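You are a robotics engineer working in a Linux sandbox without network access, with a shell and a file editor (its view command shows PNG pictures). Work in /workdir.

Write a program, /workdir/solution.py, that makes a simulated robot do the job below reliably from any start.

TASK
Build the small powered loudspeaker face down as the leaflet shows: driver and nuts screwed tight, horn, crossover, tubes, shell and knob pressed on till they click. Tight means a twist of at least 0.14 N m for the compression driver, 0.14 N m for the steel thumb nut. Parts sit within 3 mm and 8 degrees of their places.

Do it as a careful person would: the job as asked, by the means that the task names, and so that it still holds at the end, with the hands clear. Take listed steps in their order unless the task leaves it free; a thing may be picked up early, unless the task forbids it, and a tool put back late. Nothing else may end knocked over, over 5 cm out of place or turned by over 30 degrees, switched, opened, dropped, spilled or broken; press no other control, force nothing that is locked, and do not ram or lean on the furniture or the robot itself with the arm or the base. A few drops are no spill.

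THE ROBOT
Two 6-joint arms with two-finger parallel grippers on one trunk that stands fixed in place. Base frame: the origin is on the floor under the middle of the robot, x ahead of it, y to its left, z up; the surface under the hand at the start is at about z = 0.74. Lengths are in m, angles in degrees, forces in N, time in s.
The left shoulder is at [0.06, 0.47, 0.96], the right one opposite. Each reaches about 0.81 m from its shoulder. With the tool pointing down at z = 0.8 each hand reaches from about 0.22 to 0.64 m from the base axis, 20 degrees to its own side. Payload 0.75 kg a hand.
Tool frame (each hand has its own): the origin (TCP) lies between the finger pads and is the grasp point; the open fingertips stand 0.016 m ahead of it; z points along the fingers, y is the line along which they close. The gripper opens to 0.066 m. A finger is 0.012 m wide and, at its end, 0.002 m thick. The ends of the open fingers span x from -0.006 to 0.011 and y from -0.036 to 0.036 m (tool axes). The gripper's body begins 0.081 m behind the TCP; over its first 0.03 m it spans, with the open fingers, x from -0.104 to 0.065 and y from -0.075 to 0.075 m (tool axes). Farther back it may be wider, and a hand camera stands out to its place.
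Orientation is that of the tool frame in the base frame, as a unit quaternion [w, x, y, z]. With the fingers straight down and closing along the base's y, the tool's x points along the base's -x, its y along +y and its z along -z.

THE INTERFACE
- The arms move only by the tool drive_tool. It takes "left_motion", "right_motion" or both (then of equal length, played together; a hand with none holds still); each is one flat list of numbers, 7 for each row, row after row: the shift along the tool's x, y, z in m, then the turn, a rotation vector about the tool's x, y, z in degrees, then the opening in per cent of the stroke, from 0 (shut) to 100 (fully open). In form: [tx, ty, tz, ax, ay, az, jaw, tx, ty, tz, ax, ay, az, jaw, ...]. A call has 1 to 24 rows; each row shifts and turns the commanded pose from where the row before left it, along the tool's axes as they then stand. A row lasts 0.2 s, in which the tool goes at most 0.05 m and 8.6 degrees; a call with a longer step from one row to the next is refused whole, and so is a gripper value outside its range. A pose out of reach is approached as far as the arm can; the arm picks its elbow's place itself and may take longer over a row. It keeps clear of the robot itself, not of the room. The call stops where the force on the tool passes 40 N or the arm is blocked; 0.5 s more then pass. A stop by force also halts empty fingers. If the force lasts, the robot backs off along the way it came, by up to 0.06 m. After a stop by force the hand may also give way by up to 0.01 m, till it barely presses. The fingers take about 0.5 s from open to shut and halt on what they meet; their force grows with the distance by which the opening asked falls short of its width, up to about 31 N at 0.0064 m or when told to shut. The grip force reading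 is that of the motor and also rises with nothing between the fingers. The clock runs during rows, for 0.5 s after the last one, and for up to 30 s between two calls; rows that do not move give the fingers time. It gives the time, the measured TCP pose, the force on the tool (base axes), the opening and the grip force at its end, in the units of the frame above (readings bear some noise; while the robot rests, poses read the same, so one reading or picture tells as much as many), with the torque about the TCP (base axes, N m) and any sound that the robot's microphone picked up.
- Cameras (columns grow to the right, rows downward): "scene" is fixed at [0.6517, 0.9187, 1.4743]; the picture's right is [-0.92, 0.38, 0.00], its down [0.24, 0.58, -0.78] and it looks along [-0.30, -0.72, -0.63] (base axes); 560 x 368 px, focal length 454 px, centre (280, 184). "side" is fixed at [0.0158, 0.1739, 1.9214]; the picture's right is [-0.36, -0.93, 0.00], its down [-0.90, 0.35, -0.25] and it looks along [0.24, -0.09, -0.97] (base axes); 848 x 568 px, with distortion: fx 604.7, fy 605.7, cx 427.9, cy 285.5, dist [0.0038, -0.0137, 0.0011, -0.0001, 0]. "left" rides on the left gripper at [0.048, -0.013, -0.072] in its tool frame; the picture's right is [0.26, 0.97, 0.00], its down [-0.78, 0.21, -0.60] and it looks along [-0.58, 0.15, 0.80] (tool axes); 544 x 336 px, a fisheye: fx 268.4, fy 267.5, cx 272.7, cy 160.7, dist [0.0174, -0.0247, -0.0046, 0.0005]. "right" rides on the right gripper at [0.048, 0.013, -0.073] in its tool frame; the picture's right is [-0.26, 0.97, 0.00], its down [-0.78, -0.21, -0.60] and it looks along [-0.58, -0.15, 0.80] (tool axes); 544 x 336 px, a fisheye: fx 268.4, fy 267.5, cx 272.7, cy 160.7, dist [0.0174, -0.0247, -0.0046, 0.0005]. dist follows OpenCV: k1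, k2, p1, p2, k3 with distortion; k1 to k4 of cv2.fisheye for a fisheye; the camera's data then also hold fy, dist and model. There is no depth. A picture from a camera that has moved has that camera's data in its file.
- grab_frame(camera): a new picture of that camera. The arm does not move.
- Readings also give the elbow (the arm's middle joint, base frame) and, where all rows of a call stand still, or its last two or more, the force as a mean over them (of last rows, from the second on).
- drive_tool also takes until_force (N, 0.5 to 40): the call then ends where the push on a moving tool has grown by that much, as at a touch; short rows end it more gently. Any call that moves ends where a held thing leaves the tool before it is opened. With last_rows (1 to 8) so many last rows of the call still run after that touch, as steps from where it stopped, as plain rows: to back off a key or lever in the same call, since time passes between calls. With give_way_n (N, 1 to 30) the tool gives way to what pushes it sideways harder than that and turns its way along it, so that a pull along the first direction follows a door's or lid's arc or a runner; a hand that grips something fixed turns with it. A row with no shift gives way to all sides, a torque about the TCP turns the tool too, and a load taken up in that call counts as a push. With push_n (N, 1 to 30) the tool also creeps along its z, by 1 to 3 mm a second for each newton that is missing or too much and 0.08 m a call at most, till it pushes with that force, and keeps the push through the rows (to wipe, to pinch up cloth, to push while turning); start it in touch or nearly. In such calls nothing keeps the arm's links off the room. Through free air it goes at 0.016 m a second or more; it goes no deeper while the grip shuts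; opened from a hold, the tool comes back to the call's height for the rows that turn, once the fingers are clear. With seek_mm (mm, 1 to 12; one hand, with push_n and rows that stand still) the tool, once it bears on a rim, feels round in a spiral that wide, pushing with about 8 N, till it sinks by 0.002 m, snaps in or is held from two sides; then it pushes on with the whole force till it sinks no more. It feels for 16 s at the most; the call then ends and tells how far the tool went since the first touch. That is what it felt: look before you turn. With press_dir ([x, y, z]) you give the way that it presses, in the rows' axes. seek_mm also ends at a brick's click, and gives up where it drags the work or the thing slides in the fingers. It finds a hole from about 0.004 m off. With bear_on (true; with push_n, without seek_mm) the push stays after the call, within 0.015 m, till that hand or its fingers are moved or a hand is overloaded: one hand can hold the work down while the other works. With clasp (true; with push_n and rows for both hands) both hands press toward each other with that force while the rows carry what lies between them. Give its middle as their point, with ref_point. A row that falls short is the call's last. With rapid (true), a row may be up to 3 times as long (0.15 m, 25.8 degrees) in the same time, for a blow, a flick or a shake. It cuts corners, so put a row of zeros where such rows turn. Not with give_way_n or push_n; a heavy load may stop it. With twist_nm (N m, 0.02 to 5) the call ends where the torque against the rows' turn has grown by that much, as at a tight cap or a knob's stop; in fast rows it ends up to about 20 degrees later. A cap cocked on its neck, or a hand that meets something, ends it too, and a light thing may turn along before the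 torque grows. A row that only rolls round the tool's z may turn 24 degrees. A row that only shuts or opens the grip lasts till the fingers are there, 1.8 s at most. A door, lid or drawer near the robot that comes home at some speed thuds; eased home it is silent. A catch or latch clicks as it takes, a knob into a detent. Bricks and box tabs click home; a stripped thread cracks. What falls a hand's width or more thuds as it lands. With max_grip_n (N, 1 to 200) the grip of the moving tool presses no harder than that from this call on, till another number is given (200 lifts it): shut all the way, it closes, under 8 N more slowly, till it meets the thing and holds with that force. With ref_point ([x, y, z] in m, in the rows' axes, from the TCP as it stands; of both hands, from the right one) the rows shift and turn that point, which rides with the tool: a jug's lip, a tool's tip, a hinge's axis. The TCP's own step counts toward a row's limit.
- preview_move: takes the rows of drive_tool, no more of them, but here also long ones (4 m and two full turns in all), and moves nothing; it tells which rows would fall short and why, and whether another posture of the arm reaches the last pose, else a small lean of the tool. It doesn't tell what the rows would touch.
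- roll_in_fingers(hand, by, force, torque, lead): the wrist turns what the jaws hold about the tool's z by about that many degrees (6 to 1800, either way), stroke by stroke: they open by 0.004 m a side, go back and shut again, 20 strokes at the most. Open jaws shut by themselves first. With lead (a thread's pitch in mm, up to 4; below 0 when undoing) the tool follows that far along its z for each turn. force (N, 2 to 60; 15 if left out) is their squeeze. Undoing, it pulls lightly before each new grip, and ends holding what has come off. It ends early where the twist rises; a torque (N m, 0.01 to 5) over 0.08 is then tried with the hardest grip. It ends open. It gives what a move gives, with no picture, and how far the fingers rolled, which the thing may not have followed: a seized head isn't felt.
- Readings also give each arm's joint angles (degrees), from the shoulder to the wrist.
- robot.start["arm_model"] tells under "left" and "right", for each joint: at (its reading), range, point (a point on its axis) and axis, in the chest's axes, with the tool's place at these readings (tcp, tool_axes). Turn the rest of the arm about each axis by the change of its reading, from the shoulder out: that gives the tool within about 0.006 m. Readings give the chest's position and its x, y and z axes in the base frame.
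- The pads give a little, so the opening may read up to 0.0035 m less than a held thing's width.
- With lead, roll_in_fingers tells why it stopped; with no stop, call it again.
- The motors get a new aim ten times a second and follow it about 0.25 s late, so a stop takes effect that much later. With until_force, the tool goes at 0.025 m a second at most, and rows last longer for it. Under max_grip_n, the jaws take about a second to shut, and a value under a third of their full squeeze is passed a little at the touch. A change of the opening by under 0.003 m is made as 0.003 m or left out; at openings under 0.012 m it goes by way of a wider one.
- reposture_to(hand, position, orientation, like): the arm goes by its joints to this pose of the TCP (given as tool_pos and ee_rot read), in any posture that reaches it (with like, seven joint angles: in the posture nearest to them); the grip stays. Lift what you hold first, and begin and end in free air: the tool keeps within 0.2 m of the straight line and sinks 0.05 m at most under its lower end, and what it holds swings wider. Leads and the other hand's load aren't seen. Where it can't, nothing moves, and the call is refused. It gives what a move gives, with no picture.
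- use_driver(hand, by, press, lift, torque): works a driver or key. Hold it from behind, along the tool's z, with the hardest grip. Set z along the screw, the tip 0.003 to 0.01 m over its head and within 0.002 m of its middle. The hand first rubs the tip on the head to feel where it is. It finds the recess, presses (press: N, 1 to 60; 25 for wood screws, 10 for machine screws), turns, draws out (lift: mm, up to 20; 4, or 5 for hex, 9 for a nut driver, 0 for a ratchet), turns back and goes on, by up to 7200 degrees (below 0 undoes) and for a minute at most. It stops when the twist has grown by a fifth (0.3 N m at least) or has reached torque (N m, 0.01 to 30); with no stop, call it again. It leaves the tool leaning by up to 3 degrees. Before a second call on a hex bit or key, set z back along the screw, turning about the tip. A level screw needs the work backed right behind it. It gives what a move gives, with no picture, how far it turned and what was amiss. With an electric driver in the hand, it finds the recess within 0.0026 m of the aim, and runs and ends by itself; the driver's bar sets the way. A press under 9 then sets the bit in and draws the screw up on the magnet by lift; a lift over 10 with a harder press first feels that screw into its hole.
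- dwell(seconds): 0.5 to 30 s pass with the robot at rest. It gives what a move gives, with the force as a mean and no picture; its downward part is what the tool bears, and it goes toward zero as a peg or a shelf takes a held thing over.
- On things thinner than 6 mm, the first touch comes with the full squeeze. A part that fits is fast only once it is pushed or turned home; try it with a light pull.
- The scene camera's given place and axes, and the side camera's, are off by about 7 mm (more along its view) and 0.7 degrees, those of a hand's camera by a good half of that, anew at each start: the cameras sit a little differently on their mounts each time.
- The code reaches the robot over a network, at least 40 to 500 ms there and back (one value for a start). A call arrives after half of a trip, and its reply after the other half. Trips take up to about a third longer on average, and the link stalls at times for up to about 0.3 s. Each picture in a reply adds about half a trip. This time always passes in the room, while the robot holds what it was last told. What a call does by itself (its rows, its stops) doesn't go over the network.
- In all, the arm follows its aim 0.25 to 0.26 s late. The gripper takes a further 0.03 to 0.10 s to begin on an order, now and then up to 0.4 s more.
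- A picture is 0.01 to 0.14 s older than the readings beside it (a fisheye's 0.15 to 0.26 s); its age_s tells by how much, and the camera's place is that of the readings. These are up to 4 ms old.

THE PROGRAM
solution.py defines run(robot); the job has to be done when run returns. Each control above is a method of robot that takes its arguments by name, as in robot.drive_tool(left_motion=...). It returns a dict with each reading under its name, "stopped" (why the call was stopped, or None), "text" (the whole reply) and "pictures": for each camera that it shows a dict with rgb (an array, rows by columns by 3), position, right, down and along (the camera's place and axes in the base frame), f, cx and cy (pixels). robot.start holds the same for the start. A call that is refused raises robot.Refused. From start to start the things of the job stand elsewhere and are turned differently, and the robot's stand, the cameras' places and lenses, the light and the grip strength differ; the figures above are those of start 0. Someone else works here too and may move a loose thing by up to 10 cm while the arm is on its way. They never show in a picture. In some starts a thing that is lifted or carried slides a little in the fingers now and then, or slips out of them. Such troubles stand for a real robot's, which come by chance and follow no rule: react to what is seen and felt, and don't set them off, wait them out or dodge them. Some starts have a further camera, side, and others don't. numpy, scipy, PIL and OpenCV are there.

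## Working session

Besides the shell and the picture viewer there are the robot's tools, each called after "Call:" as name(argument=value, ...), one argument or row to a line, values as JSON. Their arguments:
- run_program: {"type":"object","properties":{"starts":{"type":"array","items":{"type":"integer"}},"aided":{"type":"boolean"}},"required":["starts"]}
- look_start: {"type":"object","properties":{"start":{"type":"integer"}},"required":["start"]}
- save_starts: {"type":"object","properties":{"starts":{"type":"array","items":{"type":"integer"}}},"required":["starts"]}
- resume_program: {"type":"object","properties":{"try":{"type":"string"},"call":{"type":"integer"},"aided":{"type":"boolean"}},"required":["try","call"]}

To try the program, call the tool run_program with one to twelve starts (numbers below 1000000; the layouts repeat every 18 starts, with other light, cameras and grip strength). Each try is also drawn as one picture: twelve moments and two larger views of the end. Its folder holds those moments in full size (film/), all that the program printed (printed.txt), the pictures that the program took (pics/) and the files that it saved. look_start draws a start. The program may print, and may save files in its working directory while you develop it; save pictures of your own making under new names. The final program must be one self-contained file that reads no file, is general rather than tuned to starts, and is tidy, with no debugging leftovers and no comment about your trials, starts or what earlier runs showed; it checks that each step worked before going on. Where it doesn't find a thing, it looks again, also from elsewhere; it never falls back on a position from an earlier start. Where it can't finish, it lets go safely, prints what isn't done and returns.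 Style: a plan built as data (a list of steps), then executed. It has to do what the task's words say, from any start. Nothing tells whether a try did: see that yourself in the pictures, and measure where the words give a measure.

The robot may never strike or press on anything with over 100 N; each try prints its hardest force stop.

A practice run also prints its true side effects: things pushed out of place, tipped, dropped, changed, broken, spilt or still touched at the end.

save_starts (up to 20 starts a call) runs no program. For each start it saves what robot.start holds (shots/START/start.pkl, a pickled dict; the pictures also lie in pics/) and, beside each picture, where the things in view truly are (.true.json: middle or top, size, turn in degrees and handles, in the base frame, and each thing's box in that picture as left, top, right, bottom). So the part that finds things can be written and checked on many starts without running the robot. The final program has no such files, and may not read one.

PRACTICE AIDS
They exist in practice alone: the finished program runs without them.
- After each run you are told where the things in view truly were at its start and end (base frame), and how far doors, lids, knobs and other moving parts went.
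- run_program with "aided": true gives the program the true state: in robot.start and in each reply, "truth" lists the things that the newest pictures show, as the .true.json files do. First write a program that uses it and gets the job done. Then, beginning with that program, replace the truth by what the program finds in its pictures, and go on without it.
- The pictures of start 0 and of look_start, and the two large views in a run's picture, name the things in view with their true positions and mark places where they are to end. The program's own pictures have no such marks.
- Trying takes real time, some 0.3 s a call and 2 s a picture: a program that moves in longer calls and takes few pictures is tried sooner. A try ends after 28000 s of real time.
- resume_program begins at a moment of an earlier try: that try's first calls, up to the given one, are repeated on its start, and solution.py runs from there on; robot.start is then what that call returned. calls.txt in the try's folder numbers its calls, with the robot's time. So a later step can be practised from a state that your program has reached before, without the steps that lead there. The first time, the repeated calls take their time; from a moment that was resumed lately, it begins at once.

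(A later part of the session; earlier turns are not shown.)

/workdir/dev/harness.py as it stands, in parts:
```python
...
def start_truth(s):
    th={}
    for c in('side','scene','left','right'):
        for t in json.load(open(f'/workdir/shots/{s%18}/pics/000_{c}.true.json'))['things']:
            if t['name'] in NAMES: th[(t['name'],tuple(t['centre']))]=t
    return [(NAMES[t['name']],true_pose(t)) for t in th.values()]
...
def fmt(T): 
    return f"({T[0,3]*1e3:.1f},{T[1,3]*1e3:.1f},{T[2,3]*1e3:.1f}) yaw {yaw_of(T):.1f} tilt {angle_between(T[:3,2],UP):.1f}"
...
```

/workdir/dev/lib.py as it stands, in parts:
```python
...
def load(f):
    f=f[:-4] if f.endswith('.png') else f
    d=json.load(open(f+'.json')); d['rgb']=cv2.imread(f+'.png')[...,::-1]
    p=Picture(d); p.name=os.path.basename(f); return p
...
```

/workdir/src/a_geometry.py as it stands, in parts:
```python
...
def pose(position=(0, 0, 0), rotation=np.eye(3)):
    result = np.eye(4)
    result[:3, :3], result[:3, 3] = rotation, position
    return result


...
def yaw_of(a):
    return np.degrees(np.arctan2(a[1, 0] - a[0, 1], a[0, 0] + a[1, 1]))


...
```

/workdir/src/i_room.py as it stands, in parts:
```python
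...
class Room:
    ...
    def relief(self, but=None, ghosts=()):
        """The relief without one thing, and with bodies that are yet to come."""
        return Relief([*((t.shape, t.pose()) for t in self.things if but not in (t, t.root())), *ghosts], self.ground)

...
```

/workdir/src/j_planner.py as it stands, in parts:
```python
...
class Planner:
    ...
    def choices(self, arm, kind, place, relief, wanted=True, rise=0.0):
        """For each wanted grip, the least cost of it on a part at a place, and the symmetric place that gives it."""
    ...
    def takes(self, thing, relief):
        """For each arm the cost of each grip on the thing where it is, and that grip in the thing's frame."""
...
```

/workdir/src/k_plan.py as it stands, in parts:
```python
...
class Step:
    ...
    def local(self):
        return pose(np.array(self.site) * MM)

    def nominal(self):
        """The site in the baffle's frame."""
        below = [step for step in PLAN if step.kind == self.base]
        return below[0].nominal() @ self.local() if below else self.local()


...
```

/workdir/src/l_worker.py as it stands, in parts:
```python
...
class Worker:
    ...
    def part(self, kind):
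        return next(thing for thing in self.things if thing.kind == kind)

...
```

```bash
cd /workdir; cat src/l_worker.py dev/harness.py dev/p4.py
```

```text
# ---------------------------------------------------------------- working

ON_TABLE = spread_of((2, 2, 0.2), (0.1, 0.1, 2))
SWEPT = Shape().box("wood", 0, 0, 300, 220, 0, 5)
SEATED = spread_of((0.3, 0.3, 0.3), (0.2, 0.2, 0.3))


def ghosts_of(steps, baffle):
    return [(SHAPES[step.kind], baffle @ step.nominal()) for step in steps]


class Worker:
    """Carries out the steps with both arms."""

    def __init__(self, robot):
        self.belief, self.things, self.fitted = Belief(), [], {}
        self.arms = [Arm(robot, self.belief, hand) for hand in ("left", "right")]
        self.eyes, self.room = Eyes(robot, self.belief, self.things), Room(self.things)
        self.planner = Planner(self.arms, self.room)

    def part(self, kind):
        return next(thing for thing in self.things if thing.kind == kind)

    # ---- getting about

    def park(self, arm):
        side = np.sign(arm.kinematics.shoulder[1])
        home = pose(arm.kinematics.shoulder + (0.27, -0.03 * side, 0.05), DOWN)
        if arm.miss(home)[0] > 0.06:
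            self.fly(arm, home)

    def travel(self, arm, tool):
        for other in self.arms:
            if other is not arm:
                self.park(other)
        self.fly(arm, tool)

    def fly(self, arm, tool):
        """Goes up, over and down to a pose, as low as the things on the way allow."""
        cloud, relief = hand_cloud(arm, max(arm.opening, arm.jaw / 100 * STROKE)), self.room.relief(arm.held)
        if arm.held:
            cloud = np.vstack([cloud, apply(arm.held.local(), arm.held.shape.skin(10 * MM))])
        ends = arm.pose(), tool
        for height in min(end[2, 3] for end in ends) + np.arange(0, 0.36, 0.015):
            above = [arm.kinematics.within(lifted(end, max(height - end[2, 3], 0))) for end in ends]
            start = arm.joints_for(above[0])
            way = [arm.pose(q=q) for q in (start, *arm.path_to(above[1], start, 0.02))]
            if relief.clearance(way, cloud, 20 * MM).min() > 18 * MM:
                corners = [corner for corner, end in zip(above, ends) if corner[2, 3] > end[2, 3] + 2 * MM]
                return self.go(arm, *corners, tool)
        raise Trouble("there is no free way for the hand")

    def go(self, arm, *tools, stride=0.04):
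        reply = arm.move(*tools, stride=stride, rest=2)
        if reply["stopped"]:
            raise Trouble(f"the arm was stopped: {reply['stopped']}")

    def look(self, arm):
        return self.eyes.look(arm)

    def view(self, point, distance, arms=None, unlike=()):
        """Looks at a point with the arm that is best placed for it; gives the line of sight."""
        options = [(*self.planner.viewpoint(arm, point, distance, unlike), arm) for arm in arms or self.arms]
        tool, cost, arm = min(options, key=lambda option: option[1])
        if np.isfinite(cost):
            arm.aim_jaws(STROKE)
            self.travel(arm, tool)
            self.look(arm)
        return unit(point - arm.camera()[:3, 3])

    # ---- taking and leaving

    def reach_for(self, arm, grip_of, opening):
        """Brings the open fingers round a thing, looking on the way."""
        arm.aim_jaws(opening)
        self.travel(arm, backed(grip_of(), 0.07))
        self.look(arm)
        self.go(arm, backed(grip_of(), 0.03), stride=0.02)
        self.look(arm)
        self.go(arm, backed(grip_of(), 0.012), grip_of(), stride=0.012)
        arm.settle(grip_of(), 1.5 * MM, 2)

    def take(self, leg):
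        arm, thing, handling = leg.arm, leg.thing, HANDLING[leg.thing.kind]
        self.reach_for(arm, lambda: thing.pose() @ leg.grip, handling.opening())
        arm.grip(0)
        if abs(arm.opening - handling.width * MM) > 6 * MM:
            raise Trouble(f"the fingers did not close on the {thing.kind}")
        pad = np.array([2.5, 0, handling.depth]) * MM
        anchor = inverse(leg.grip)
        anchor[:3, 3] += (apply(inverse(arm.pose()) @ thing.pose() @ leg.grip, pad) - pad) * (1, 0, 1)
        thing.put(arm, anchor, spread_of((1, 0.5, 1), (1.2, 1.5, 1.2)), pad)
        arm.held, arm.load = thing, handling.mass

    def lift(self, arm):
        self.go(arm, arm.kinematics.within(lifted(arm.pose(), 0.03)), stride=0.015)
        self.look(arm)

    def hover(self, arm, goal, height):
        return lifted(goal, height) @ inverse(arm.held.local())

    def let_go(self, arm, parent, anchor, spread):
        thing, arm.held, arm.load = arm.held, None, 0.0
        thing.put(parent, anchor, spread)
        arm.grip(HANDLING[thing.kind].opening(12 * MM))

    def withdraw(self, arm):
        self.go(arm, arm.kinematics.within(backed(arm.pose(), 0.045)), stride=0.015)
        return self.look(arm)

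    def lay(self, arm, goal):
        self.travel(arm, self.hover(arm, goal, 0.03))
        self.look(arm)
        self.go(arm, self.hover(arm, goal, 4 * MM), stride=0.012)
        arm.press(2)
        place = arm.held.pose()
        self.let_go(arm, None, pose((*place[:2, 3], goal[2, 3]), goal[:3, :3]), ON_TABLE)
        self.withdraw(arm)

    def carry(self, leg):
        self.take(leg)
        self.lift(leg.arm)
        if not leg.last:
            self.lay(leg.arm, leg.goal)

    # ---- the baffle's place

    def put_aside(self, thing, step, baffle, ghosts):
        leg = self.planner.route(thing, baffle @ step.nominal(), step.rise * MM, ghosts)
        if leg is None:
            raise Trouble(f"there is no place to put the {thing.kind} aside")
        self.carry(leg)

    def restation(self, steps):
        """Slides the baffle to where the arms can do all that is left, after clearing its way."""
        baffle = self.part("baffle")
        goal, in_way = self.planner.station(baffle, steps)
        if goal is None:
            raise Trouble("there is no place for the baffle within reach")
        shift = np.r_[(goal - baffle.pose())[:2, 3], wrap(yaw_of(goal) - yaw_of(baffle.pose()))]
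        swept = [(SWEPT, place) for place in slid(baffle.pose(), np.outer(np.linspace(0, 1, 5), shift))]
        uses = {thing: step for step, (thing, _) in self.planner.share_out(steps, goal).items()}
        for thing in sorted(in_way, key=lambda t: norm(np.ptp(t.shape.corners, axis=0))):
            self.put_aside(thing, uses[thing], goal, swept + ghosts_of(steps[:steps.index(uses[thing])], goal))
        self.drag(baffle, goal)

    def make_ready(self, steps):
        """Moves those later parts that could not be brought any more once this step is done."""
        baffle = self.part("baffle").pose()
        ghosts, later = ghosts_of(steps[:1], baffle), [step for step in steps[1:] if HANDLING[step.kind].mass < 0.1]
        for step, (thing, cost) in self.planner.share_out(later, baffle, ghosts).items():
            if cost > 10:
                self.put_aside(thing, step, baffle, ghosts)

    def drag(self, baffle, goal):
        relief = self.room.relief(baffle)
        legs = self.planner.legs(baffle, self.planner.takes(baffle, relief), goal, relief)
        leg = min(legs, key=lambda option: option.cost, default=None)
        if leg is None:
            raise Trouble("the baffle is out of reach")
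        arm = leg.arm
        self.take(leg)
        self.go(arm, goal @ leg.grip, stride=0.008)
        place = baffle.pose()
        self.let_go(arm, None, flat_pose(*place[:2, 3], TABLE, yaw_of(place)), spread_of((6, 6, 0.2), (0.1, 0.1, 4)))
        self.withdraw(arm)

    # ---- joining

    def align(self, arm, goal_of, rise):
        """Brings the held part just over its site."""
        if norm((arm.held.pose() - goal_of())[:2, 3]) > 0.015:
            self.travel(arm, self.hover(arm, goal_of(), rise + 0.03))
            self.look(arm)
        for attempt in range(4):
            self.go(arm, self.hover(arm, goal_of(), rise + 0.012), stride=0.012)
            self.look(arm)
            self.go(arm, self.hover(arm, goal_of(), rise + 0.002), stride=0.005)
            self.look(arm)
            log('  aligned?', rel(goal_of(), arm.held.pose()))
            if norm((arm.held.pose() - goal_of())[:2, 3]) < (1.1 + 0.3 * attempt) * MM:
                break

    def seat(self, arm, step, site):
        base, thing = self.part(step.base), arm.held

        def goal():
            return base.pose() @ site

        for attempt in range(8):
            self.align(arm, goal, step.rise * MM)
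            self.go(arm, self.hover(arm, goal(), max(step.rise - 8, step.thread) * MM), stride=0.003)
            arm.bear_down(2)
            base.root().may_slide(1.5, 0.7)
            thing.loosen(0.7, 3)
            self.look(arm)
            log('  entered?', rel(goal(), thing.pose()))
            if (thing.pose() - goal())[2, 3] < (step.rise - 3) * MM:
                break
            arm.ease()
            self.go(arm, lifted(arm.pose(), 0.012), stride=0.004)
            base.root().may_slide(1.5, 0.7)
            self.look(arm)
        else:
            raise Trouble(f"the {step.kind} does not go in")
        arm.ease()
        self.go(arm, self.hover(arm, goal(), step.thread * MM), stride=0.003)
        for force in (8, 5, 4, 4, 4, 4, 4) if step.push else (3,):
            reply = arm.bear_down(force)
            log('  pushed', arm.pushing, rel(goal(), thing.pose()))
            if "heard" in reply["text"] or reply["stopped"]:
                break
        arm.ease()
        base.root().may_slide(1.5, 0.7)
        thing.loosen(0.7, 1.5)
        self.look(arm)
        self.let_go(arm, base, lifted(site, step.thread * MM), spread_of((1, 1, 2), (1.5, 1.5, 1)))
        self.withdraw(arm)
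        log('  seated', rel(goal(), thing.pose()))

    def screw(self, step, thing):
        arm, yaw, span = self.planner.stroke(thing)
        if span < 50:
            raise Trouble(f"the hand has no room to turn the {thing.kind}")
        opening = HANDLING[thing.kind].opening(TURNING_SPARE)
        self.reach_for(arm, lambda: upright_grip(thing, yaw), opening)
        total, stops = 0, 0
        for _ in range(int(10 * 360 / span) + 4):
            arm.grip(0, 200 if stops else 16)
            reply, rolled = arm.roll(48, 2, twist_nm=0.25) if stops else arm.roll(span, 16, twist_nm=0.1)
            total += rolled
            thing.anchor = lifted(thing.anchor, -rolled / 360 * MM)
            log('  rolled', rolled, total, thing.local()[2, 3])
            stops = stops + 1 if reply["stopped"] else 0
            arm.grip(opening)
            if stops > 2:
                break
            arm.roll(-rolled, 23, rest=2)
            thing.root().may_slide(0.7, 0.3)
            thing.loosen((0, 0, 0.5), 0)
            self.look(arm)
            arm.settle(upright_grip(thing, yaw), MM, 3)
        thing.root().may_slide(1, 0.5)
        self.withdraw(arm)
        log('  screwed', rel(self.part(step.base).pose() @ step.local(), thing.pose()))

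    def fit(self, steps):
        step, base = steps[0], self.part(steps[0].base)
        if step.kind == "shell":
            self.make_ready(steps)
        thing, _ = self.planner.share_out([s for s in steps if s.kind == step.kind], self.part("baffle").pose())[step]
        for _ in range(4):
            leg = self.planner.route(thing, base.pose() @ step.local(), step.rise * MM)
            if leg is None:
                raise Trouble(f"there is no way to bring the {step.kind}")
            site = inverse(base.pose()) @ leg.goal
            self.carry(leg)
            if leg.last:
                self.seat(leg.arm, step, site)
                self.fitted[step] = thing
                return thing
"""dev harness: logging wrapper, truth helpers"""
from lib import *
NAMES={'speaker baffle':'baffle','woofer':'woofer','amplifier plate':'amplifier','tweeter horn':'horn','compression driver':'driver','crossover board':'crossover','steel thumb nut':'nut','yellow volume knob':'knob','red port tube':'tube','rear shell':'shell'}
def true_pose(t):
    x,y,z=t['centre']; n=NAMES[t['name']]
    if n=='tube' and t['tilt']>45: return flat_pose(x,y,z,t['yaw'])@pose(rotation=about('x',90))@pose((0,0,-.0275))
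    T=flat_pose(x,y,t['foot_top_z'][0] if t['foot_top_z'][0]>.742 else .74,t['yaw'])
    return T@pose((-.015,0,0)) if n=='shell' else T
def start_truth(s):
    th={}
    for c in('side','scene','left','right'):
        for t in json.load(open(f'/workdir/shots/{s%18}/pics/000_{c}.true.json'))['things']:
            if t['name'] in NAMES: th[(t['name'],tuple(t['centre']))]=t
    return [(NAMES[t['name']],true_pose(t)) for t in th.values()]
def start_no(): return int(os.getcwd().split('start')[-1].split('_')[0])
def truth_of(rep):
    t=rep.get('truth') or []
    return t['things'] if isinstance(t,dict) else t
LOG=None
def log(*a):
    global LOG
    if LOG is None: LOG=open('log.txt','a')
    print(*a,file=LOG,flush=True)
import re
def extra(text):
    return ' | '.join(l for l in text.split('\n') if l and not re.match(r'(stopped in|left_|right_|chest|clock|left joints allow|right joints allow|truth)',l))[:600]
class Rec:
    def __init__(s,robot,n=0):
        s.r=robot; s.log=[]; s.start=robot.start; s.Refused=robot.Refused; s.n=n; s.truth=truth_of(robot.start)
    def __getattr__(s,name):
        if name.startswith('__'): raise AttributeError(name)
        def f(**kw):
            r=getattr(s.r,name)(**kw); s.n+=1
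            if name!='grab_frame':
                with open('calls.pkl','ab') as fh: pickle.dump((s.n,name,kw,{k:v for k,v in r.items() if k not in('pictures','text','truth')},[(a.load,a.pushing) for a in getattr(s,'arms',[])]),fh)
            if name=='grab_frame': s.truth=truth_of(r)
            else:
                h=kw.get('hand') or ('left' if 'left_motion' in kw else 'right')
                o={k:(len(v)//7 if k.endswith('motion') else np.round(v,2).tolist() if not isinstance(v,str) else v) for k,v in kw.items()}
                log(f"  #{s.n} t={r.get('clock')} {name} {o} pos={r.get(h+'_tool_pos')} F={r.get(h+'_wrist_force')} M={r.get(h+'_moment')} w={r.get(h+'_grip_width')} g={r.get(h+'_finger_force')} {'STOP '+str(r['stopped']) if r['stopped'] else ''} {extra(r['text'])}")
            return r
        return f
def fmt(T): 
    return f"({T[0,3]*1e3:.1f},{T[1,3]*1e3:.1f},{T[2,3]*1e3:.1f}) yaw {yaw_of(T):.1f} tilt {angle_between(T[:3,2],UP):.1f}"
def true_room(room,things):
    b=[t for t in things if t.kind=='baffle'][0].pose()
    X,Y=np.meshgrid(CORNER[0]+CELL*np.arange(CELLS[0]),CORNER[1]+CELL*np.arange(CELLS[1]),indexing='ij')
    room.top=(X>max(b[0,3]-.26,.19))&(X<b[0,3]+.3)&(Y>-.54)&(Y<.66)
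    lx=b[0,3]+.19
    room.ground=np.maximum(room.ground,np.where((X>lx)&(abs(Y-b[1,3])<.28),np.minimum(.745+(X-lx)*1.4,1.01),0)).astype(np.float32)
    room.top&=room.ground<.741
def show_room(room,f=None,extra=()):
    h=room.relief().heights; im=cv2.applyColorMap(np.clip((h-.74)/.13*255,0,255).astype(np.uint8),cv2.COLORMAP_TURBO)
    im[(h<.741)&room.top]=(200,230,200)
    for t,T in extra:
        p=apply(T,outline_of(t)); im[cells_of(p)]=0; cv2.polylines(im,[cv2.convexHull(np.stack(cells_of(p)[::-1],1).astype(np.int32))],True,(0,0,0))
    im=im[130:450,150:800][::-1,::-1].copy()
    if f: cv2.imwrite(f,im)
    return im

def rel(a,b): return (step_of(inverse(a)@b)*[1e3,1e3,1e3,57.3,57.3,57.3]).round(1)
def versus(robot,t):
    """estimate minus truth: x,y,z(foot),yaw, true tilt"""
    c=[u for u in getattr(robot,'truth',[]) if NAMES.get(u['name'])==t.kind]
    if not c: return ''
    T=t.pose(); P=apply(T,t.shape.corners); mid=apply(T,(t.shape.corners.min(0)+t.shape.corners.max(0))/2)
    u=min(c,key=lambda u:norm(mid-u['centre'])); d=(mid-u['centre'])*1e3; h=HANDLING[t.kind]
    return f"[{d[0]:.0f},{d[1]:.0f},{d[2]:.0f}"+(f",{wrap(yaw_of(T)-u['yaw'],360/h.turns):.0f}d" if h.turns<ROUND else '')+(f" tilt {angle_between(T[:3,2],UP):.0f}/{u['tilt']}" if u['tilt'] not in(0,90) or t.parent is not None and not isinstance(t.parent,Thing) else '')+']'
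_absorb=Eyes.absorb
def absorb(self,arm,picture,*a,**k):
    t=time.process_time(); r=_absorb(self,arm,picture,*a,**k); n=getattr(self.robot,'n',0)
    os.makedirs('fit',exist_ok=True); cv2.imwrite(f'fit/{n:04d}_{arm.hand}.jpg',draw(picture,r.values()),[cv2.IMWRITE_JPEG_QUALITY,85])
    pickle.dump((arm.hand,arm.camera(),arm.pose(),arm.opening,[(u.kind,u.pose(),u is arm.held,u.parent is not None) for u in self.things],getattr(self.robot,'truth',[]),picture.data),open(f'fit/{n:04d}.pkl','wb'))
    log(f"  #{n} look {arm.hand} {time.process_time()-t:.1f}s",' '.join(f'{t.kind[:4]}:{e.support():.2f}/{e.weight.sum():.0f}{versus(self.robot,t)}' for t,e in r.items()))
    return r
Eyes.absorb=absorb
def brief(v):
    if isinstance(v,Leg): return f'Leg({v.arm.hand} {v.thing.kind} tilt {angle_between(-(v.thing.pose()@v.grip)[:3,2],UP):.0f} from {fmt(v.thing.pose())} to {fmt(v.goal)} cost {v.cost:.1f} last={v.last})'
    if isinstance(v,Arm): return v.hand
    if isinstance(v,Thing): return v.kind
    if isinstance(v,Step): return v.name
    if isinstance(v,np.ndarray) and v.shape==(4,4): return fmt(v)
    if isinstance(v,(float,int,str)): return str(v)
    return '_'
def trace(cls,*names):
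    for name in names:
        def wrapped(self,*a,_f=getattr(cls,name),_n=name,**k):
            log(f'{_n}',' '.join(brief(v) for v in a)); return _f(self,*a,**k)
        setattr(cls,name,wrapped)
trace(Worker,'carry','lay','drag','seat','screw','fit','restation')
_let=Worker.let_go
def let_go(self,arm,parent,anchor,spread):
    log('let_go: held vs anchor',rel((parent.pose() if parent else np.eye(4))@anchor,arm.held.pose())); return _let(self,arm,parent,anchor,spread)
Worker.let_go=let_go
def holders(w): return (w.eyes,*w.arms)
def save(w,tag=''):
    r=w.eyes.robot; w.n=r.n
    for o in holders(w): o.robot=None
    for a in w.arms: a.reply={k:v for k,v in a.reply.items() if k!='pictures'}
    pickle.dump(w,open(f'cp{r.n}.pkl','wb')); log('CHECKPOINT',r.n,tag)
    for o in holders(w): o.robot=r
def restore(robot,f):
    w=pickle.load(open(f,'rb')); r=Rec(robot,w.n); r.arms=w.arms
    for o in holders(w): o.robot=r
    return w
def aided(robot):
    r=Rec(robot); w=Worker(r); r.arms=w.arms
    for k,T in start_truth(start_no()): w.things.append(Thing(w.belief,k,T,spread_of((1,1,.2),(.1,.1,1))))
    true_room(w.room,w.things)
    for a in w.arms:
        p=Picture(robot.start['pictures'][a.hand]); w.eyes.find_seat(a,p); w.eyes.absorb(a,p)
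    for a in w.arms:
        lines=[]
        for pt,d in(((.42,.15),.3),((.42,.4),.3),((.42,.1),.25)):
            lines.append(w.view(np.array([pt[0],pt[1]*(1 if a.hand=='left' else -1),.74]),d,[a],lines))
    return w

_init=Picture.__init__
def init(self,data): _init(self,data); self.data=data
Picture.__init__=init
class Frame: pass
def frames(run,only=None):
    fs=[f for f in sorted(glob.glob(f'/workdir/runs/{run}/fit/*.pkl')) if '0000' not in f]; ps=[f for f in sorted(glob.glob(f'/workdir/runs/{run}/pics/*.png')) if '/000_' not in f]
    for i,f in enumerate(fs):
        n=int(f[-8:-4])
        if only is not None and n not in only: continue
        d=pickle.load(open(f,'rb')); F=Frame(); F.n=n; F.run=run; F.hand,F.camera,F.tool,F.opening,F.things,F.truth=d[:6]
        F.picture=Picture(d[6]) if len(d)>6 else load(ps[i]); v=inverse(F.camera); ap=pose((0,F.opening/2,0))
        F.fingers=[(FINGER,v@F.tool@ap),(FINGER,v@F.tool@MIRROR@ap)]; F.bodies=[(k,v@T) for k,T,*_ in F.things]
        yield F
import lib; lib.log=lambda *a:log(*a); lib.rel=rel; lib.fmt=fmt
"""dry run of the planner on all layouts"""
from harness import *
import harness; harness.log=lambda *a:None
class Fake: pass
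def dry(s):
    r=Fake(); r.start=pickle.load(open(f'/workdir/shots/{s}/start.pkl','rb')); w=Worker(r); out=[]
    for k,T in start_truth(s): w.things.append(Thing(w.belief,k,T,spread_of(1,1)))
    true_room(w.room,w.things); ims=[]
    def tl(T): return '%.0f'%angle_between(-T[:3,2],UP)
    def carry(leg):
        out.append(f"{leg.thing.kind[:3]}{leg.arm.hand[0].upper()}{tl(leg.thing.pose()@leg.grip)}/{tl(leg.goal@leg.grip)}{'' if leg.last else '>'}"); leg.thing.put(None,leg.goal,spread_of(1,1)); w.cur=leg.thing
    def seat(arm,step,site): w.cur.put(w.part(step.base),site,spread_of(1,1))
    def drag(b,goal):
        rl=w.room.relief(b); leg=min(w.planner.legs(b,w.planner.takes(b,rl),goal,rl),key=lambda l:l.cost); carry(leg)
    w.carry,w.seat,w.drag=carry,seat,drag; t0=time.time()
    try:
        w.restation(PLAN)
        for i,st in enumerate(PLAN):
            t=w.fit(PLAN[i:])
            if t is None: out.append('LOOP'); break
            if st.twist: a,y,sp=w.planner.stroke(t); out.append(f'({a and a.hand[0]}{sp:.0f})')
    except Trouble as e: out.append('FAIL '+str(e)); ims.append(show_room(w.room)); w.eyes.robot=w.arms[0].robot=w.arms[1].robot=w.carry=w.seat=w.drag=None; pickle.dump(w,open(f'/tmp/w{s}.pkl','wb'))
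    print(s,'%.0fs'%(time.time()-t0),' '.join(out),flush=True); return ims
if __name__=='__main__':
    from multiprocessing import Pool
    ims=sum(Pool(2).map(dry,list(map(int,sys.argv[1:])) or range(18),1),[])
    if not ims: sys.exit()
    while len(ims)%4: ims.append(0*ims[0])
    cv2.imwrite('/workdir/view/a.png',cv2.resize(np.vstack([np.hstack(ims[i:i+4]) for i in range(0,len(ims),4)]),None,fx=.6,fy=.6,interpolation=cv2.INTER_AREA))
```

```bash
cd /workdir; cat dev/lib.py dev/mont.py; ls shots; ls shots/1/pics; python3 dev/mont.py view/a.png 3 1 $(for s in 0 1 2 3 4 5 6 7 8; do echo shots/$s/pics/000_scene.png; done)
```

```text
"""dev loader: executes the src modules in one namespace"""
import glob,json,pickle,sys,time,os
for _f in sorted(glob.glob('/workdir/src/*.py')):
    exec(compile(open(_f).read(),_f,'exec'),globals())
cv2.setNumThreads(1)
from mont import mont
np.set_printoptions(suppress=True,precision=3,linewidth=200)
def load(f):
    f=f[:-4] if f.endswith('.png') else f
    d=json.load(open(f+'.json')); d['rgb']=cv2.imread(f+'.png')[...,::-1]
    p=Picture(d); p.name=os.path.basename(f); return p
def draw(pic,edges,scale=2,crop=None,matches=False):
    im=cv2.resize(pic.rgb.astype(np.uint8)[...,::-1],None,fx=scale,fy=scale,interpolation=cv2.INTER_CUBIC)
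    for e in edges:
        ok=(e.scores*np.exp(-.5*e.offsets**2)).max(1)>0.3 if hasattr(e,'scores') and len(e) else np.ones(len(e),bool)
        for p,o in zip(e.pixels,ok):
            cv2.circle(im,tuple(np.rint(((p+.5)*scale-.5)*8).astype(int)),6,(255,255,0) if o else (0,0,255),-1,cv2.LINE_AA,3)
    if crop is not None: im=im[max(0,int(crop[1]*scale)):int(crop[3]*scale),max(0,int(crop[0]*scale)):int(crop[2]*scale)]
    return im
def ortho(pic,place,z,x0,x1,y0,y1,res):
    """view of plane z (mm) of a body; place = body in camera; x right, y up"""
    X,Y=np.meshgrid(np.arange(x0,x1,res),np.arange(y1,y0,-res))
    P=np.stack([X,Y,0*X+z],-1)*MM
    im=pic.sample(pic.rgb,pic.project(apply(place,P)),cv2.INTER_CUBIC).clip(0,255).astype(np.uint8)[...,::-1].copy()
    st=10 if res<1 else 50
    for x in range(int(np.ceil(x0/st))*st,int(x1),st):
        for y in range(int(np.ceil(y0/st))*st,int(y1),st):
            cv2.circle(im,(int((x-x0)/res),int((y1-y)/res)),2 if x%50==0 and y%50==0 else 1,(0,0,255) if x%50==0 and y%50==0 else (255,255,0),-1)
    return im
def shots(run):
    """pictures of a run (needs log.pkl) with the last readings before each"""
    log=pickle.load(open(f'/workdir/runs/{run}/log.pkl','rb'))
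    files=sorted(f for f in glob.glob(f'/workdir/runs/{run}/pics/*.png') if '/000_' not in f)
    out=[];last=log[0][2]
    for n,kw,r in log[1:]:
        if 'left_tool_pos' in r: last=r
        if n=='grab_frame':
            p=load(files[len(out)]); p.hand=kw['camera']; p.reply=last; p.truth=r.get('truth'); out.append(p)
    return out,log
from scipy.spatial import cKDTree
def _outline(shape,eye,spacing,ref):
    """outline of shape with the sample counts of ref"""
    key=round(np.log(spacing)*4); spacing=np.exp(key/4); parts=[]
    def line(a,b,a0,b0):
        n=max(1,int(round(norm(b0-a0)/spacing))); return a+(np.arange(n)[:,None]+.5)/n*(b-a)
    for (a,b),(a0,b0) in zip(shape.lines,ref.lines): parts.append(line(a,b,a0,b0))
    for (x,y,z,r),r0 in zip(shape.rings,ref.rings):
        n=max(8,int(2*np.pi*r0[3]/spacing)); a=np.arange(n)*2*np.pi/n
        parts.append(np.c_[x+r*np.cos(a),y+r*np.sin(a),z+0*a])
    def ends(c,side):
        x,y,r0,r1,z0,z1,_=c; away=np.hypot(eye[0]-x,eye[1]-y); at=r0+(r1-r0)*(eye[2]-z0)/(z1-z0)
        a=np.arctan2(eye[1]-y,eye[0]-x)+side*np.arccos(np.clip(at/away,-1,1))
        return [np.array([x+r*np.cos(a),y+r*np.sin(a),z]) for r,z in((r0,z0),(r1,z1))], z1-z0>1.5e-3 and abs(at)<away
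    for c,c0 in zip(shape.cones,ref.cones):
        for side in(-1,1):
            e0,ok=ends(c0,side)
            if ok: parts.append(line(*ends(c,side)[0],*e0))
    return np.vstack(parts)
def fit_model(make,params,scene_of,spread,start=None,reaches=(6,4,3,2,2),spacing=3.0):
    """params: name->(value,sigma) ; scene_of(shape,x)"""
    names=[n for n in params if params[n][1]>0]; sig=np.array([params[n][1] for n in names]); ns=len(names)
    spread=np.asarray(spread,float); x=np.zeros(ns+len(spread))
    if start is not None: x[ns:]=start/spread
    def vals(u): 
        d={n:v[0] for n,v in params.items()}; d.update({n:params[n][0]+s*a for n,s,a in zip(names,sig,u)}); return d
    for reach in reaches:
        sh=make(**vals(x[:ns])); shs=[make(**vals(x[:ns]+0.02*np.eye(ns)[k])) for k in range(ns)]
        pl=lambda v:[p for view in scene_of(sh,v*spread) for _,p in view[1]]
        ed=[];own=[]
        for pic,bodies,others,bd in scene_of(sh,x[ns:]*spread):
            for i,b in enumerate(bodies):
                ed.append(Edges(pic,*b,[*bodies[:i],*bodies[i+1:],*others],spacing,bd).search(reach)); own.append(b[0] is sh)
        base=[inverse(p) for p in pl(x[ns:])]
        chain=np.array([[small_step(b@p) for b,p in zip(base,pl(x[ns:]+1e-3*a))] for a in np.eye(len(spread))])/1e-3
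        slopes=[]
        for i,e in enumerate(ed):
            J=np.zeros((len(e),ns))
            if own[i] and len(e):
                eye=inverse(e.place)[:3,3]; near=norm(np.clip(eye,sh.corners.min(0),sh.corners.max(0))-eye); sp=spacing*max(near,.07)/e.picture.focal[0]
                idx=cKDTree(_outline(sh,eye,sp,sh)).query(e.points)[1]
                for k in range(ns): J[:,k]=((_outline(shs[k],eye,sp,sh)[idx]-e.points)*e.jacobian[:,:3]).sum(1)/0.02
            slopes.append(np.c_[J,e.jacobian@chain[:,i].T])
        step=np.zeros(len(x))
        for blur in np.geomspace(max(.6*reach,.8),max(.2*reach,.6),8):
            I,g=np.eye(len(x)),-(x+step)
            for e,s in zip(ed,slopes):
                m,w=e.match(s@step,blur); w=w/(1.2*max(blur,1))**2; I+=s.T@(s*w[:,None]); g+=s.T@(w*m)
            step+=np.linalg.solve(I,g)
        x=x+step
    sd=np.sqrt(np.diag(np.linalg.inv(I)))[:ns]*sig; v=vals(x[:ns])
    print(' '.join(f'{n}={v[n]:.2f}({s:.2f})' for n,s in zip(names,sd)))
    return v,x[ns:]*spread,ed
import sys,cv2,numpy as np
def mont(files,out,cols,scale=1.0,labels=None):
    ims=[cv2.imread(f) if isinstance(f,str) else f for f in files]
    ims=[cv2.resize(i,None,fx=scale,fy=scale,interpolation=cv2.INTER_AREA if scale<1 else cv2.INTER_CUBIC) for i in ims]
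    h=max(i.shape[0] for i in ims); w=max(i.shape[1] for i in ims)
    rows=(len(ims)+cols-1)//cols
    M=np.zeros((rows*h,cols*w,3),np.uint8)
    for k,i in enumerate(ims):
        r,c=divmod(k,cols); M[r*h:r*h+i.shape[0],c*w:c*w+i.shape[1]]=i
        lab=labels[k] if labels else (files[k].split('/')[-1] if isinstance(files[k],str) else str(k))
        cv2.putText(M,lab,(c*w+3,r*h+12),cv2.FONT_HERSHEY_SIMPLEX,0.42,(0,255,255),1)
    cv2.imwrite(out,M)
if __name__=='__main__':
    mont(sys.argv[4:],sys.argv[1],int(sys.argv[2]),float(sys.argv[3]))
0
1
10
11
12
13
14
15
16
17
2
3
4
5
6
7
8
9
000_left.json
000_left.png
000_left.true.json
000_right.json
000_right.png
000_right.true.json
000_scene.json
000_scene.png
000_scene.true.json
000_side.json
000_side.png
000_side.true.json
```

View /workdir/view/a.png

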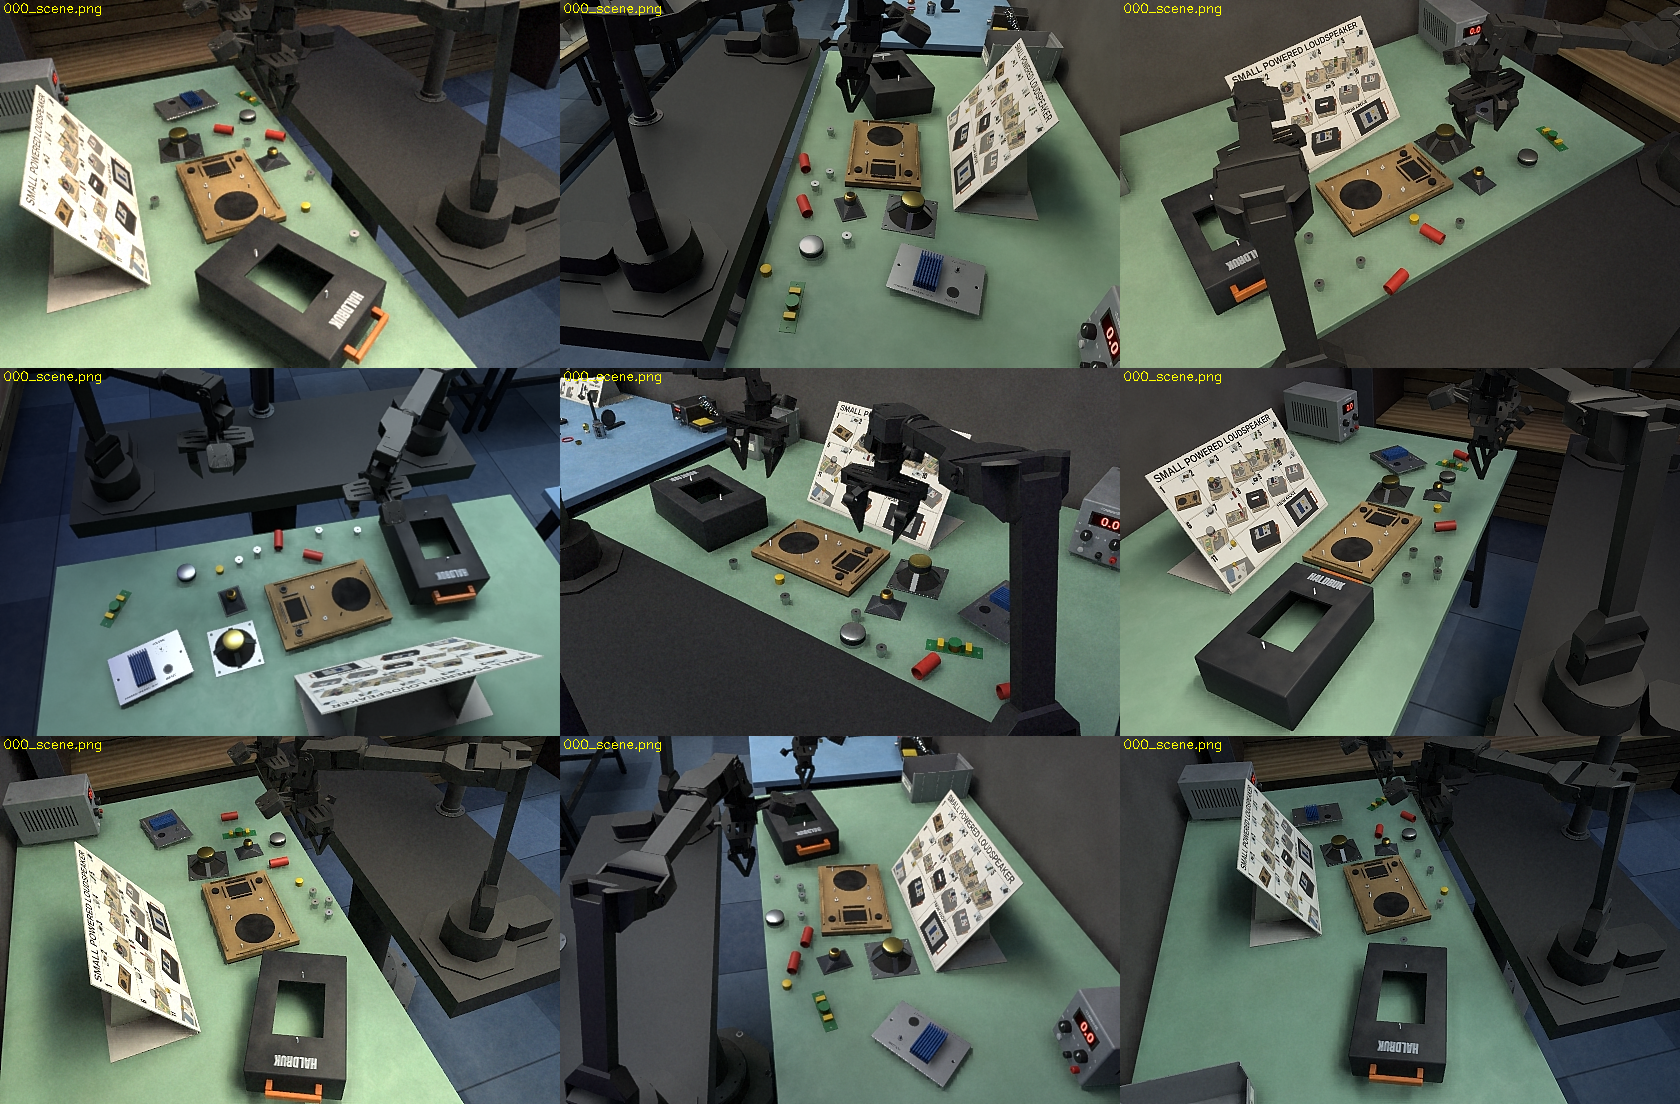

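```bash
cd /workdir/dev; OMP_NUM_THREADS=1 python3 p4.py 1 6 9 13
```

```text
6 8s knoR16/16> nutR24/24> tubR2/2> horR0/0> FAIL there is no place to put the woofer aside
1 13s nutL0/0> nutL16/16> bafL0/0 wooR24/24 nutL0/0 (l330) nutR16/16 (l319) croR8/8 horR0/0 driR0/0 (r319) FAIL there is no way to bring the tube
13 8s knoR0/0> nutR0/0> horR8/8> FAIL there is no place to put the woofer aside
9 19s knoL0/0> nutR0/0> nutL0/0> driL0/0> horR0/0> bafL0/0 wooR32/32 nutL40/40> nutL0/0 (l320) nutL0/0 (l319) croR8/8 horR0/0 driL8/8 (r329) tubR50/40 tubR42/48> tubR0/0 sheL0/0 FAIL there is no way to bring the amplifier
```

View /workdir/view/a.png

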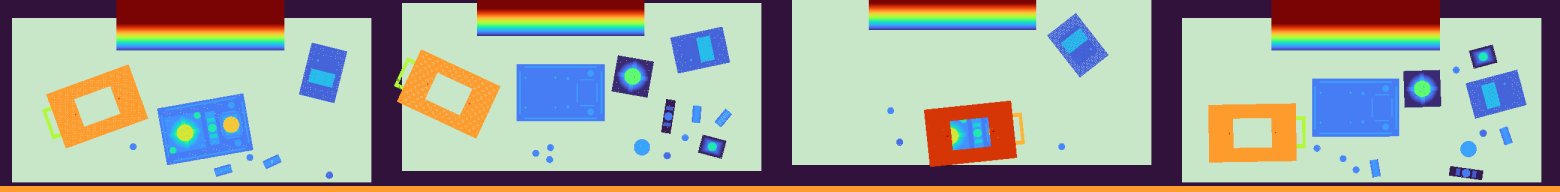

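```bash
cd /workdir/dev; cat > p5.py <<'EOF'
from harness import *
import harness; harness.log=lambda *a:None
w=pickle.load(open('/tmp/w1.pkl','rb')); P=w.planner
b=w.part('baffle').pose(); print(fmt(b))
for t in w.things:
    if t.kind=='tube':
        print(fmt(t.pose()), t.pose()[:3,2]); rl=w.room.relief(t); tk=P.takes(t,rl)
        for a in w.arms:
            print(a.hand,'take',[(int(i*8-104),round(c,1)) for i,c in enumerate(tk[a][0]) if np.isfinite(c)])
for st in PLAN[6:8]:
    for a in w.arms:
        print(st.name,a.hand,[(int(i*8-104),round(c,1)) for i,c in enumerate(P.choices(a,'tube',b@st.local(),w.room.relief(),rise=.007)[0]) if np.isfinite(c)])
w=pickle.load(open('/tmp/w9.pkl','rb')); P=w.planner
b=w.part('baffle').pose(); print(fmt(b)); t=w.part('amplifier'); print(fmt(t.pose())); rl=w.room.relief(t); tk=P.takes(t,rl)
for a in w.arms:
    print(a.hand,'take',[(i,round(c,1)) for i,c in enumerate(tk[a][0]) if np.isfinite(c)])
    print(a.hand,'give',[(i,round(c,1)) for i,c in enumerate(P.choices(a,'amplifier',b@PLAN[9].nominal(),rl,rise=.017)[0]) if np.isfinite(c)])
for s in (6,13):
    w=pickle.load(open(f'/tmp/w{s}.pkl','rb')); P=w.planner
    b=w.part('baffle').pose(); print(fmt(b)); t=w.part('woofer'); print(fmt(t.pose())); rl=w.room.relief(t); tk=P.takes(t,rl)
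    for a in w.arms:
        print(a.hand,'take',[(i//13*15,i%13*8-48,round(c,1)) for i,c in enumerate(tk[a][0]) if np.isfinite(c)])
for s in range(18):
    print(s,' '.join(f"{k[:3]}({T[0,3]:.2f},{T[1,3]:.2f},{yaw_of(T):.0f})" for k,T in sorted(start_truth(s),key=lambda x:x[0]) if k in('baffle','woofer','amplifier','shell')))
EOF
OMP_NUM_THREADS=1 python3 p5.py
```

```text
(368.0,15.0,740.0) yaw -80.0 tilt 0.0
(271.6,-232.9,753.0) yaw -155.0 tilt 90.0 [-0.423  0.906  0.   ]
left take []
right take [(-104, np.float64(0.7)), (-96, np.float64(0.1)), (-88, np.float64(0.0)), (-80, np.float64(0.4)), (-72, np.float64(1.1)), (-64, np.float64(2.2)), (-56, np.float64(3.4)), (-48, np.float64(4.4)), (40, np.float64(5.8)), (48, np.float64(4.5)), (56, np.float64(3.4)), (64, np.float64(2.2)), (72, np.float64(1.1)), (80, np.float64(0.3)), (88, np.float64(0.0)), (96, np.float64(1.1)), (104, np.float64(0.7))]
(223.4,-18.6,753.0) yaw 16.0 tilt 90.0 [ 0.276 -0.961  0.   ]
left take []
right take []
first port tube left [(-48, np.float64(9.9))]
first port tube right [(-48, np.float64(6.2)), (-40, np.float64(4.6)), (-32, np.float64(3.0)), (-24, np.float64(1.6)), (-16, np.float64(0.6)), (-8, np.float64(0.2)), (0, np.float64(0.1)), (8, np.float64(0.2)), (16, np.float64(0.7)), (24, np.float64(1.7)), (32, np.float64(3.0)), (40, np.float64(4.7)), (48, np.float64(6.2))]
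second port tube left [(-48, np.float64(10.0)), (-40, np.float64(4.5)), (-32, np.float64(2.7)), (-24, np.float64(2.3)), (-16, np.float64(3.6)), (16, np.float64(2.7)), (24, np.float64(1.5))]
second port tube right [(-48, np.float64(8.6)), (-40, np.float64(4.3)), (-32, np.float64(2.8)), (-24, np.float64(1.4)), (-16, np.float64(0.6)), (-8, np.float64(0.1)), (0, np.float64(0.0)), (8, np.float64(0.2)), (16, np.float64(0.6)), (24, np.float64(1.7)), (32, np.float64(5.1)), (40, np.float64(8.8))]
(353.0,64.0,740.0) yaw -84.0 tilt 0.0
(648.0,-294.0,740.0) yaw -142.0 tilt 0.0
left take []
left give [(0, np.float64(6.5)), (1, np.float64(4.6)), (2, np.float64(3.0)), (3, np.float64(1.7)), (4, np.float64(0.7)), (5, np.float64(0.2)), (6, np.float64(0.0)), (7, np.float64(0.2)), (8, np.float64(0.7)), (9, np.float64(1.5)), (10, np.float64(2.8)), (11, np.float64(5.0)), (12, np.float64(8.2)), (13, np.float64(8.0)), (14, np.float64(4.8)), (15, np.float64(2.8)), (16, np.float64(1.5)), (17, np.float64(0.7)), (18, np.float64(0.2)), (19, np.float64(0.0)), (20, np.float64(0.2)), (21, np.float64(0.7)), (22, np.float64(1.7)), (23, np.float64(3.0)), (24, np.float64(4.7)), (25, np.float64(6.6))]
right take []
right give [(0, np.float64(6.1)), (1, np.float64(4.9)), (2, np.float64(4.5)), (3, np.float64(5.3)), (22, np.float64(4.9)), (23, np.float64(4.2)), (24, np.float64(4.8)), (25, np.float64(6.1))]
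(490.0,130.0,740.0) yaw -90.0 tilt 0.0
(544.0,-110.0,740.0) yaw -100.0 tilt 0.0
left take []
right take [(0, -48, np.float64(4.6)), (0, -40, np.float64(3.0)), (0, -32, np.float64(1.8)), (0, -24, np.float64(0.9)), (0, -16, np.float64(1.0)), (0, -8, np.float64(2.9)), (0, 8, np.float64(2.4)), (0, 16, np.float64(0.8)), (0, 24, np.float64(0.9)), (0, 32, np.float64(1.8)), (0, 40, np.float64(3.0)), (0, 48, np.float64(4.8)), (15, -48, np.float64(4.4)), (15, -40, np.float64(3.0)), (15, -32, np.float64(1.7)), (15, -24, np.float64(0.8)), (15, -16, np.float64(0.5)), (15, -8, np.float64(2.4)), (15, 8, np.float64(1.8)), (15, 16, np.float64(0.4)), (15, 24, np.float64(0.8)), (15, 32, np.float64(1.7)), (15, 40, np.float64(3.0)), (15, 48, np.float64(4.5)), (30, -40, np.float64(3.6)), (30, -32, np.float64(1.4)), (30, -24, np.float64(0.7)), (30, -16, np.float64(0.3)), (30, -8, np.float64(2.0)), (30, 8, np.float64(1.4)), (30, 16, np.float64(0.4)), (30, 24, np.float64(0.7)), (30, 32, np.float64(1.5)), (30, 40, np.float64(3.8)), (45, -32, np.float64(1.4)), (45, -24, np.float64(0.6)), (45, -16, np.float64(0.3)), (45, -8, np.float64(1.8)), (60, -40, np.float64(3.7)), (60, -32, np.float64(1.4)), (60, -24, np.float64(0.7)), (60, -16, np.float64(0.3)), (60, -8, np.float64(1.9)), (60, 8, np.float64(1.8)), (60, 16, np.float64(0.7)), (60, 24, np.float64(0.8)), (60, 32, np.float64(1.5)), (60, 40, np.float64(3.9)), (75, -48, np.float64(4.5)), (75, -40, np.float64(3.1)), (75, -32, np.float64(1.6)), (75, -24, np.float64(0.8)), (75, -16, np.float64(0.5)), (75, -8, np.float64(2.3)), (75, 8, np.float64(1.7)), (75, 16, np.float64(0.4)), (75, 24, np.float64(0.8)), (75, 32, np.float64(1.7)), (75, 40, np.float64(3.1))]
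(440.0,80.0,740.0) yaw -90.0 tilt 0.0
(503.0,-142.0,740.0) yaw -88.0 tilt 0.0
left take []
right take [(0, -48, np.float64(4.6)), (0, -40, np.float64(3.2)), (0, -32, np.float64(1.9)), (0, -24, np.float64(0.9)), (0, -16, np.float64(0.4)), (0, -8, np.float64(0.1)), (0, 0, np.float64(0.0)), (0, 8, np.float64(0.1)), (0, 16, np.float64(0.4)), (0, 24, np.float64(1.0)), (0, 32, np.float64(2.0)), (0, 40, np.float64(3.2)), (0, 48, np.float64(5.6)), (15, -48, np.float64(4.1)), (15, -40, np.float64(2.8)), (15, -32, np.float64(1.8)), (15, -24, np.float64(0.8)), (15, -16, np.float64(0.3)), (15, -8, np.float64(0.1)), (15, 0, np.float64(0.0)), (15, 8, np.float64(0.1)), (15, 16, np.float64(0.3)), (15, 24, np.float64(0.8)), (15, 32, np.float64(1.8)), (15, 40, np.float64(2.8)), (30, -48, np.float64(4.6)), (30, -40, np.float64(3.0)), (30, -32, np.float64(1.9)), (30, -24, np.float64(0.7)), (30, -16, np.float64(0.3)), (30, -8, np.float64(0.1)), (30, 0, np.float64(0.0)), (30, 8, np.float64(0.1)), (30, 16, np.float64(0.5)), (30, 24, np.float64(1.0)), (30, 32, np.float64(1.9)), (30, 40, np.float64(3.1)), (45, -48, np.float64(4.1)), (45, -40, np.float64(2.8)), (45, -32, np.float64(1.8)), (45, -24, np.float64(0.7)), (45, -16, np.float64(0.3)), (45, -8, np.float64(0.1)), (45, 0, np.float64(0.0)), (45, 8, np.float64(0.1)), (45, 16, np.float64(0.4)), (45, 24, np.float64(0.9)), (45, 32, np.float64(1.8)), (45, 40, np.float64(2.8)), (60, -48, np.float64(4.2)), (60, -40, np.float64(3.0)), (60, -32, np.float64(1.9)), (60, -24, np.float64(0.9)), (60, -16, np.float64(0.3)), (60, -8, np.float64(0.1)), (60, 0, np.float64(0.0)), (60, 8, np.float64(0.1)), (60, 16, np.float64(0.3)), (60, 24, np.float64(0.9)), (60, 32, np.float64(1.9)), (60, 40, np.float64(3.0)), (75, -48, np.float64(4.9)), (75, -40, np.float64(3.3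)), (75, -32, np.float64(2.0)), (75, -24, np.float64(1.0)), (75, -16, np.float64(0.4)), (75, -8, np.float64(0.1)), (75, 0, np.float64(0.0)), (75, 8, np.float64(0.1)), (75, 16, np.float64(0.4)), (75, 24, np.float64(1.0)), (75, 32, np.float64(2.0)), (75, 40, np.float64(3.3)), (75, 48, np.float64(5.6))]
0 amp(0.43,-0.38,11) baf(0.44,0.08,-90) she(0.44,0.44,120) woo(0.50,-0.16,-98)
1 amp(0.56,-0.38,-14) baf(0.44,0.03,-90) she(0.44,0.37,110) woo(0.51,-0.20,-97)
2 amp(0.64,-0.36,-168) baf(0.50,0.07,-91) she(0.53,0.45,-180) woo(0.55,-0.16,-87)
3 amp(0.59,-0.41,105) baf(0.51,0.05,-84) she(0.41,0.36,-2) woo(0.58,-0.21,-85)
4 amp(0.54,-0.32,165) baf(0.49,0.13,-90) she(0.47,0.50,77) woo(0.55,-0.11,-79)
5 amp(0.70,-0.38,146) baf(0.61,0.09,-95) she(0.58,0.48,-94) woo(0.64,-0.16,-84)
6 amp(0.63,-0.34,102) baf(0.49,0.13,-90) she(0.49,0.50,65) woo(0.54,-0.11,-100)
7 amp(0.60,-0.35,130) baf(0.55,0.14,-96) she(0.44,0.49,-79) woo(0.60,-0.11,-92)
8 amp(0.58,-0.43,-178) baf(0.42,0.04,-85) she(0.47,0.46,72) woo(0.52,-0.20,-83)
9 amp(0.65,-0.29,-142) baf(0.51,0.12,-94) she(0.55,0.52,-8) woo(0.60,-0.11,-87)
10 amp(0.50,-0.36,133) baf(0.47,0.10,-87) she(0.47,0.48,-89) woo(0.49,-0.16,-101)
11 amp(0.54,-0.47,-148) baf(0.45,0.04,-100) she(0.40,0.40,-8) woo(0.49,-0.25,23)
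12 amp(0.60,-0.34,-54) baf(0.49,0.09,-92) she(0.45,0.45,-13) woo(0.56,-0.15,-97)
13 amp(0.48,-0.39,-75) baf(0.44,0.08,-90) she(0.36,0.42,-89) woo(0.50,-0.14,-88)
14 amp(0.59,-0.40,-127) baf(0.48,0.07,-92) she(0.47,0.41,141) woo(0.57,-0.16,-96)
15 amp(0.57,-0.37,-90) baf(0.44,0.08,-90) she(0.39,0.46,55) woo(0.51,-0.16,-90)
16 amp(0.58,-0.36,19) baf(0.52,0.07,-88) she(0.52,0.46,113) woo(0.61,-0.16,-89)
17 amp(0.56,-0.36,4) baf(0.56,0.14,-106) she(0.53,0.50,122) woo(0.63,-0.15,174)
```

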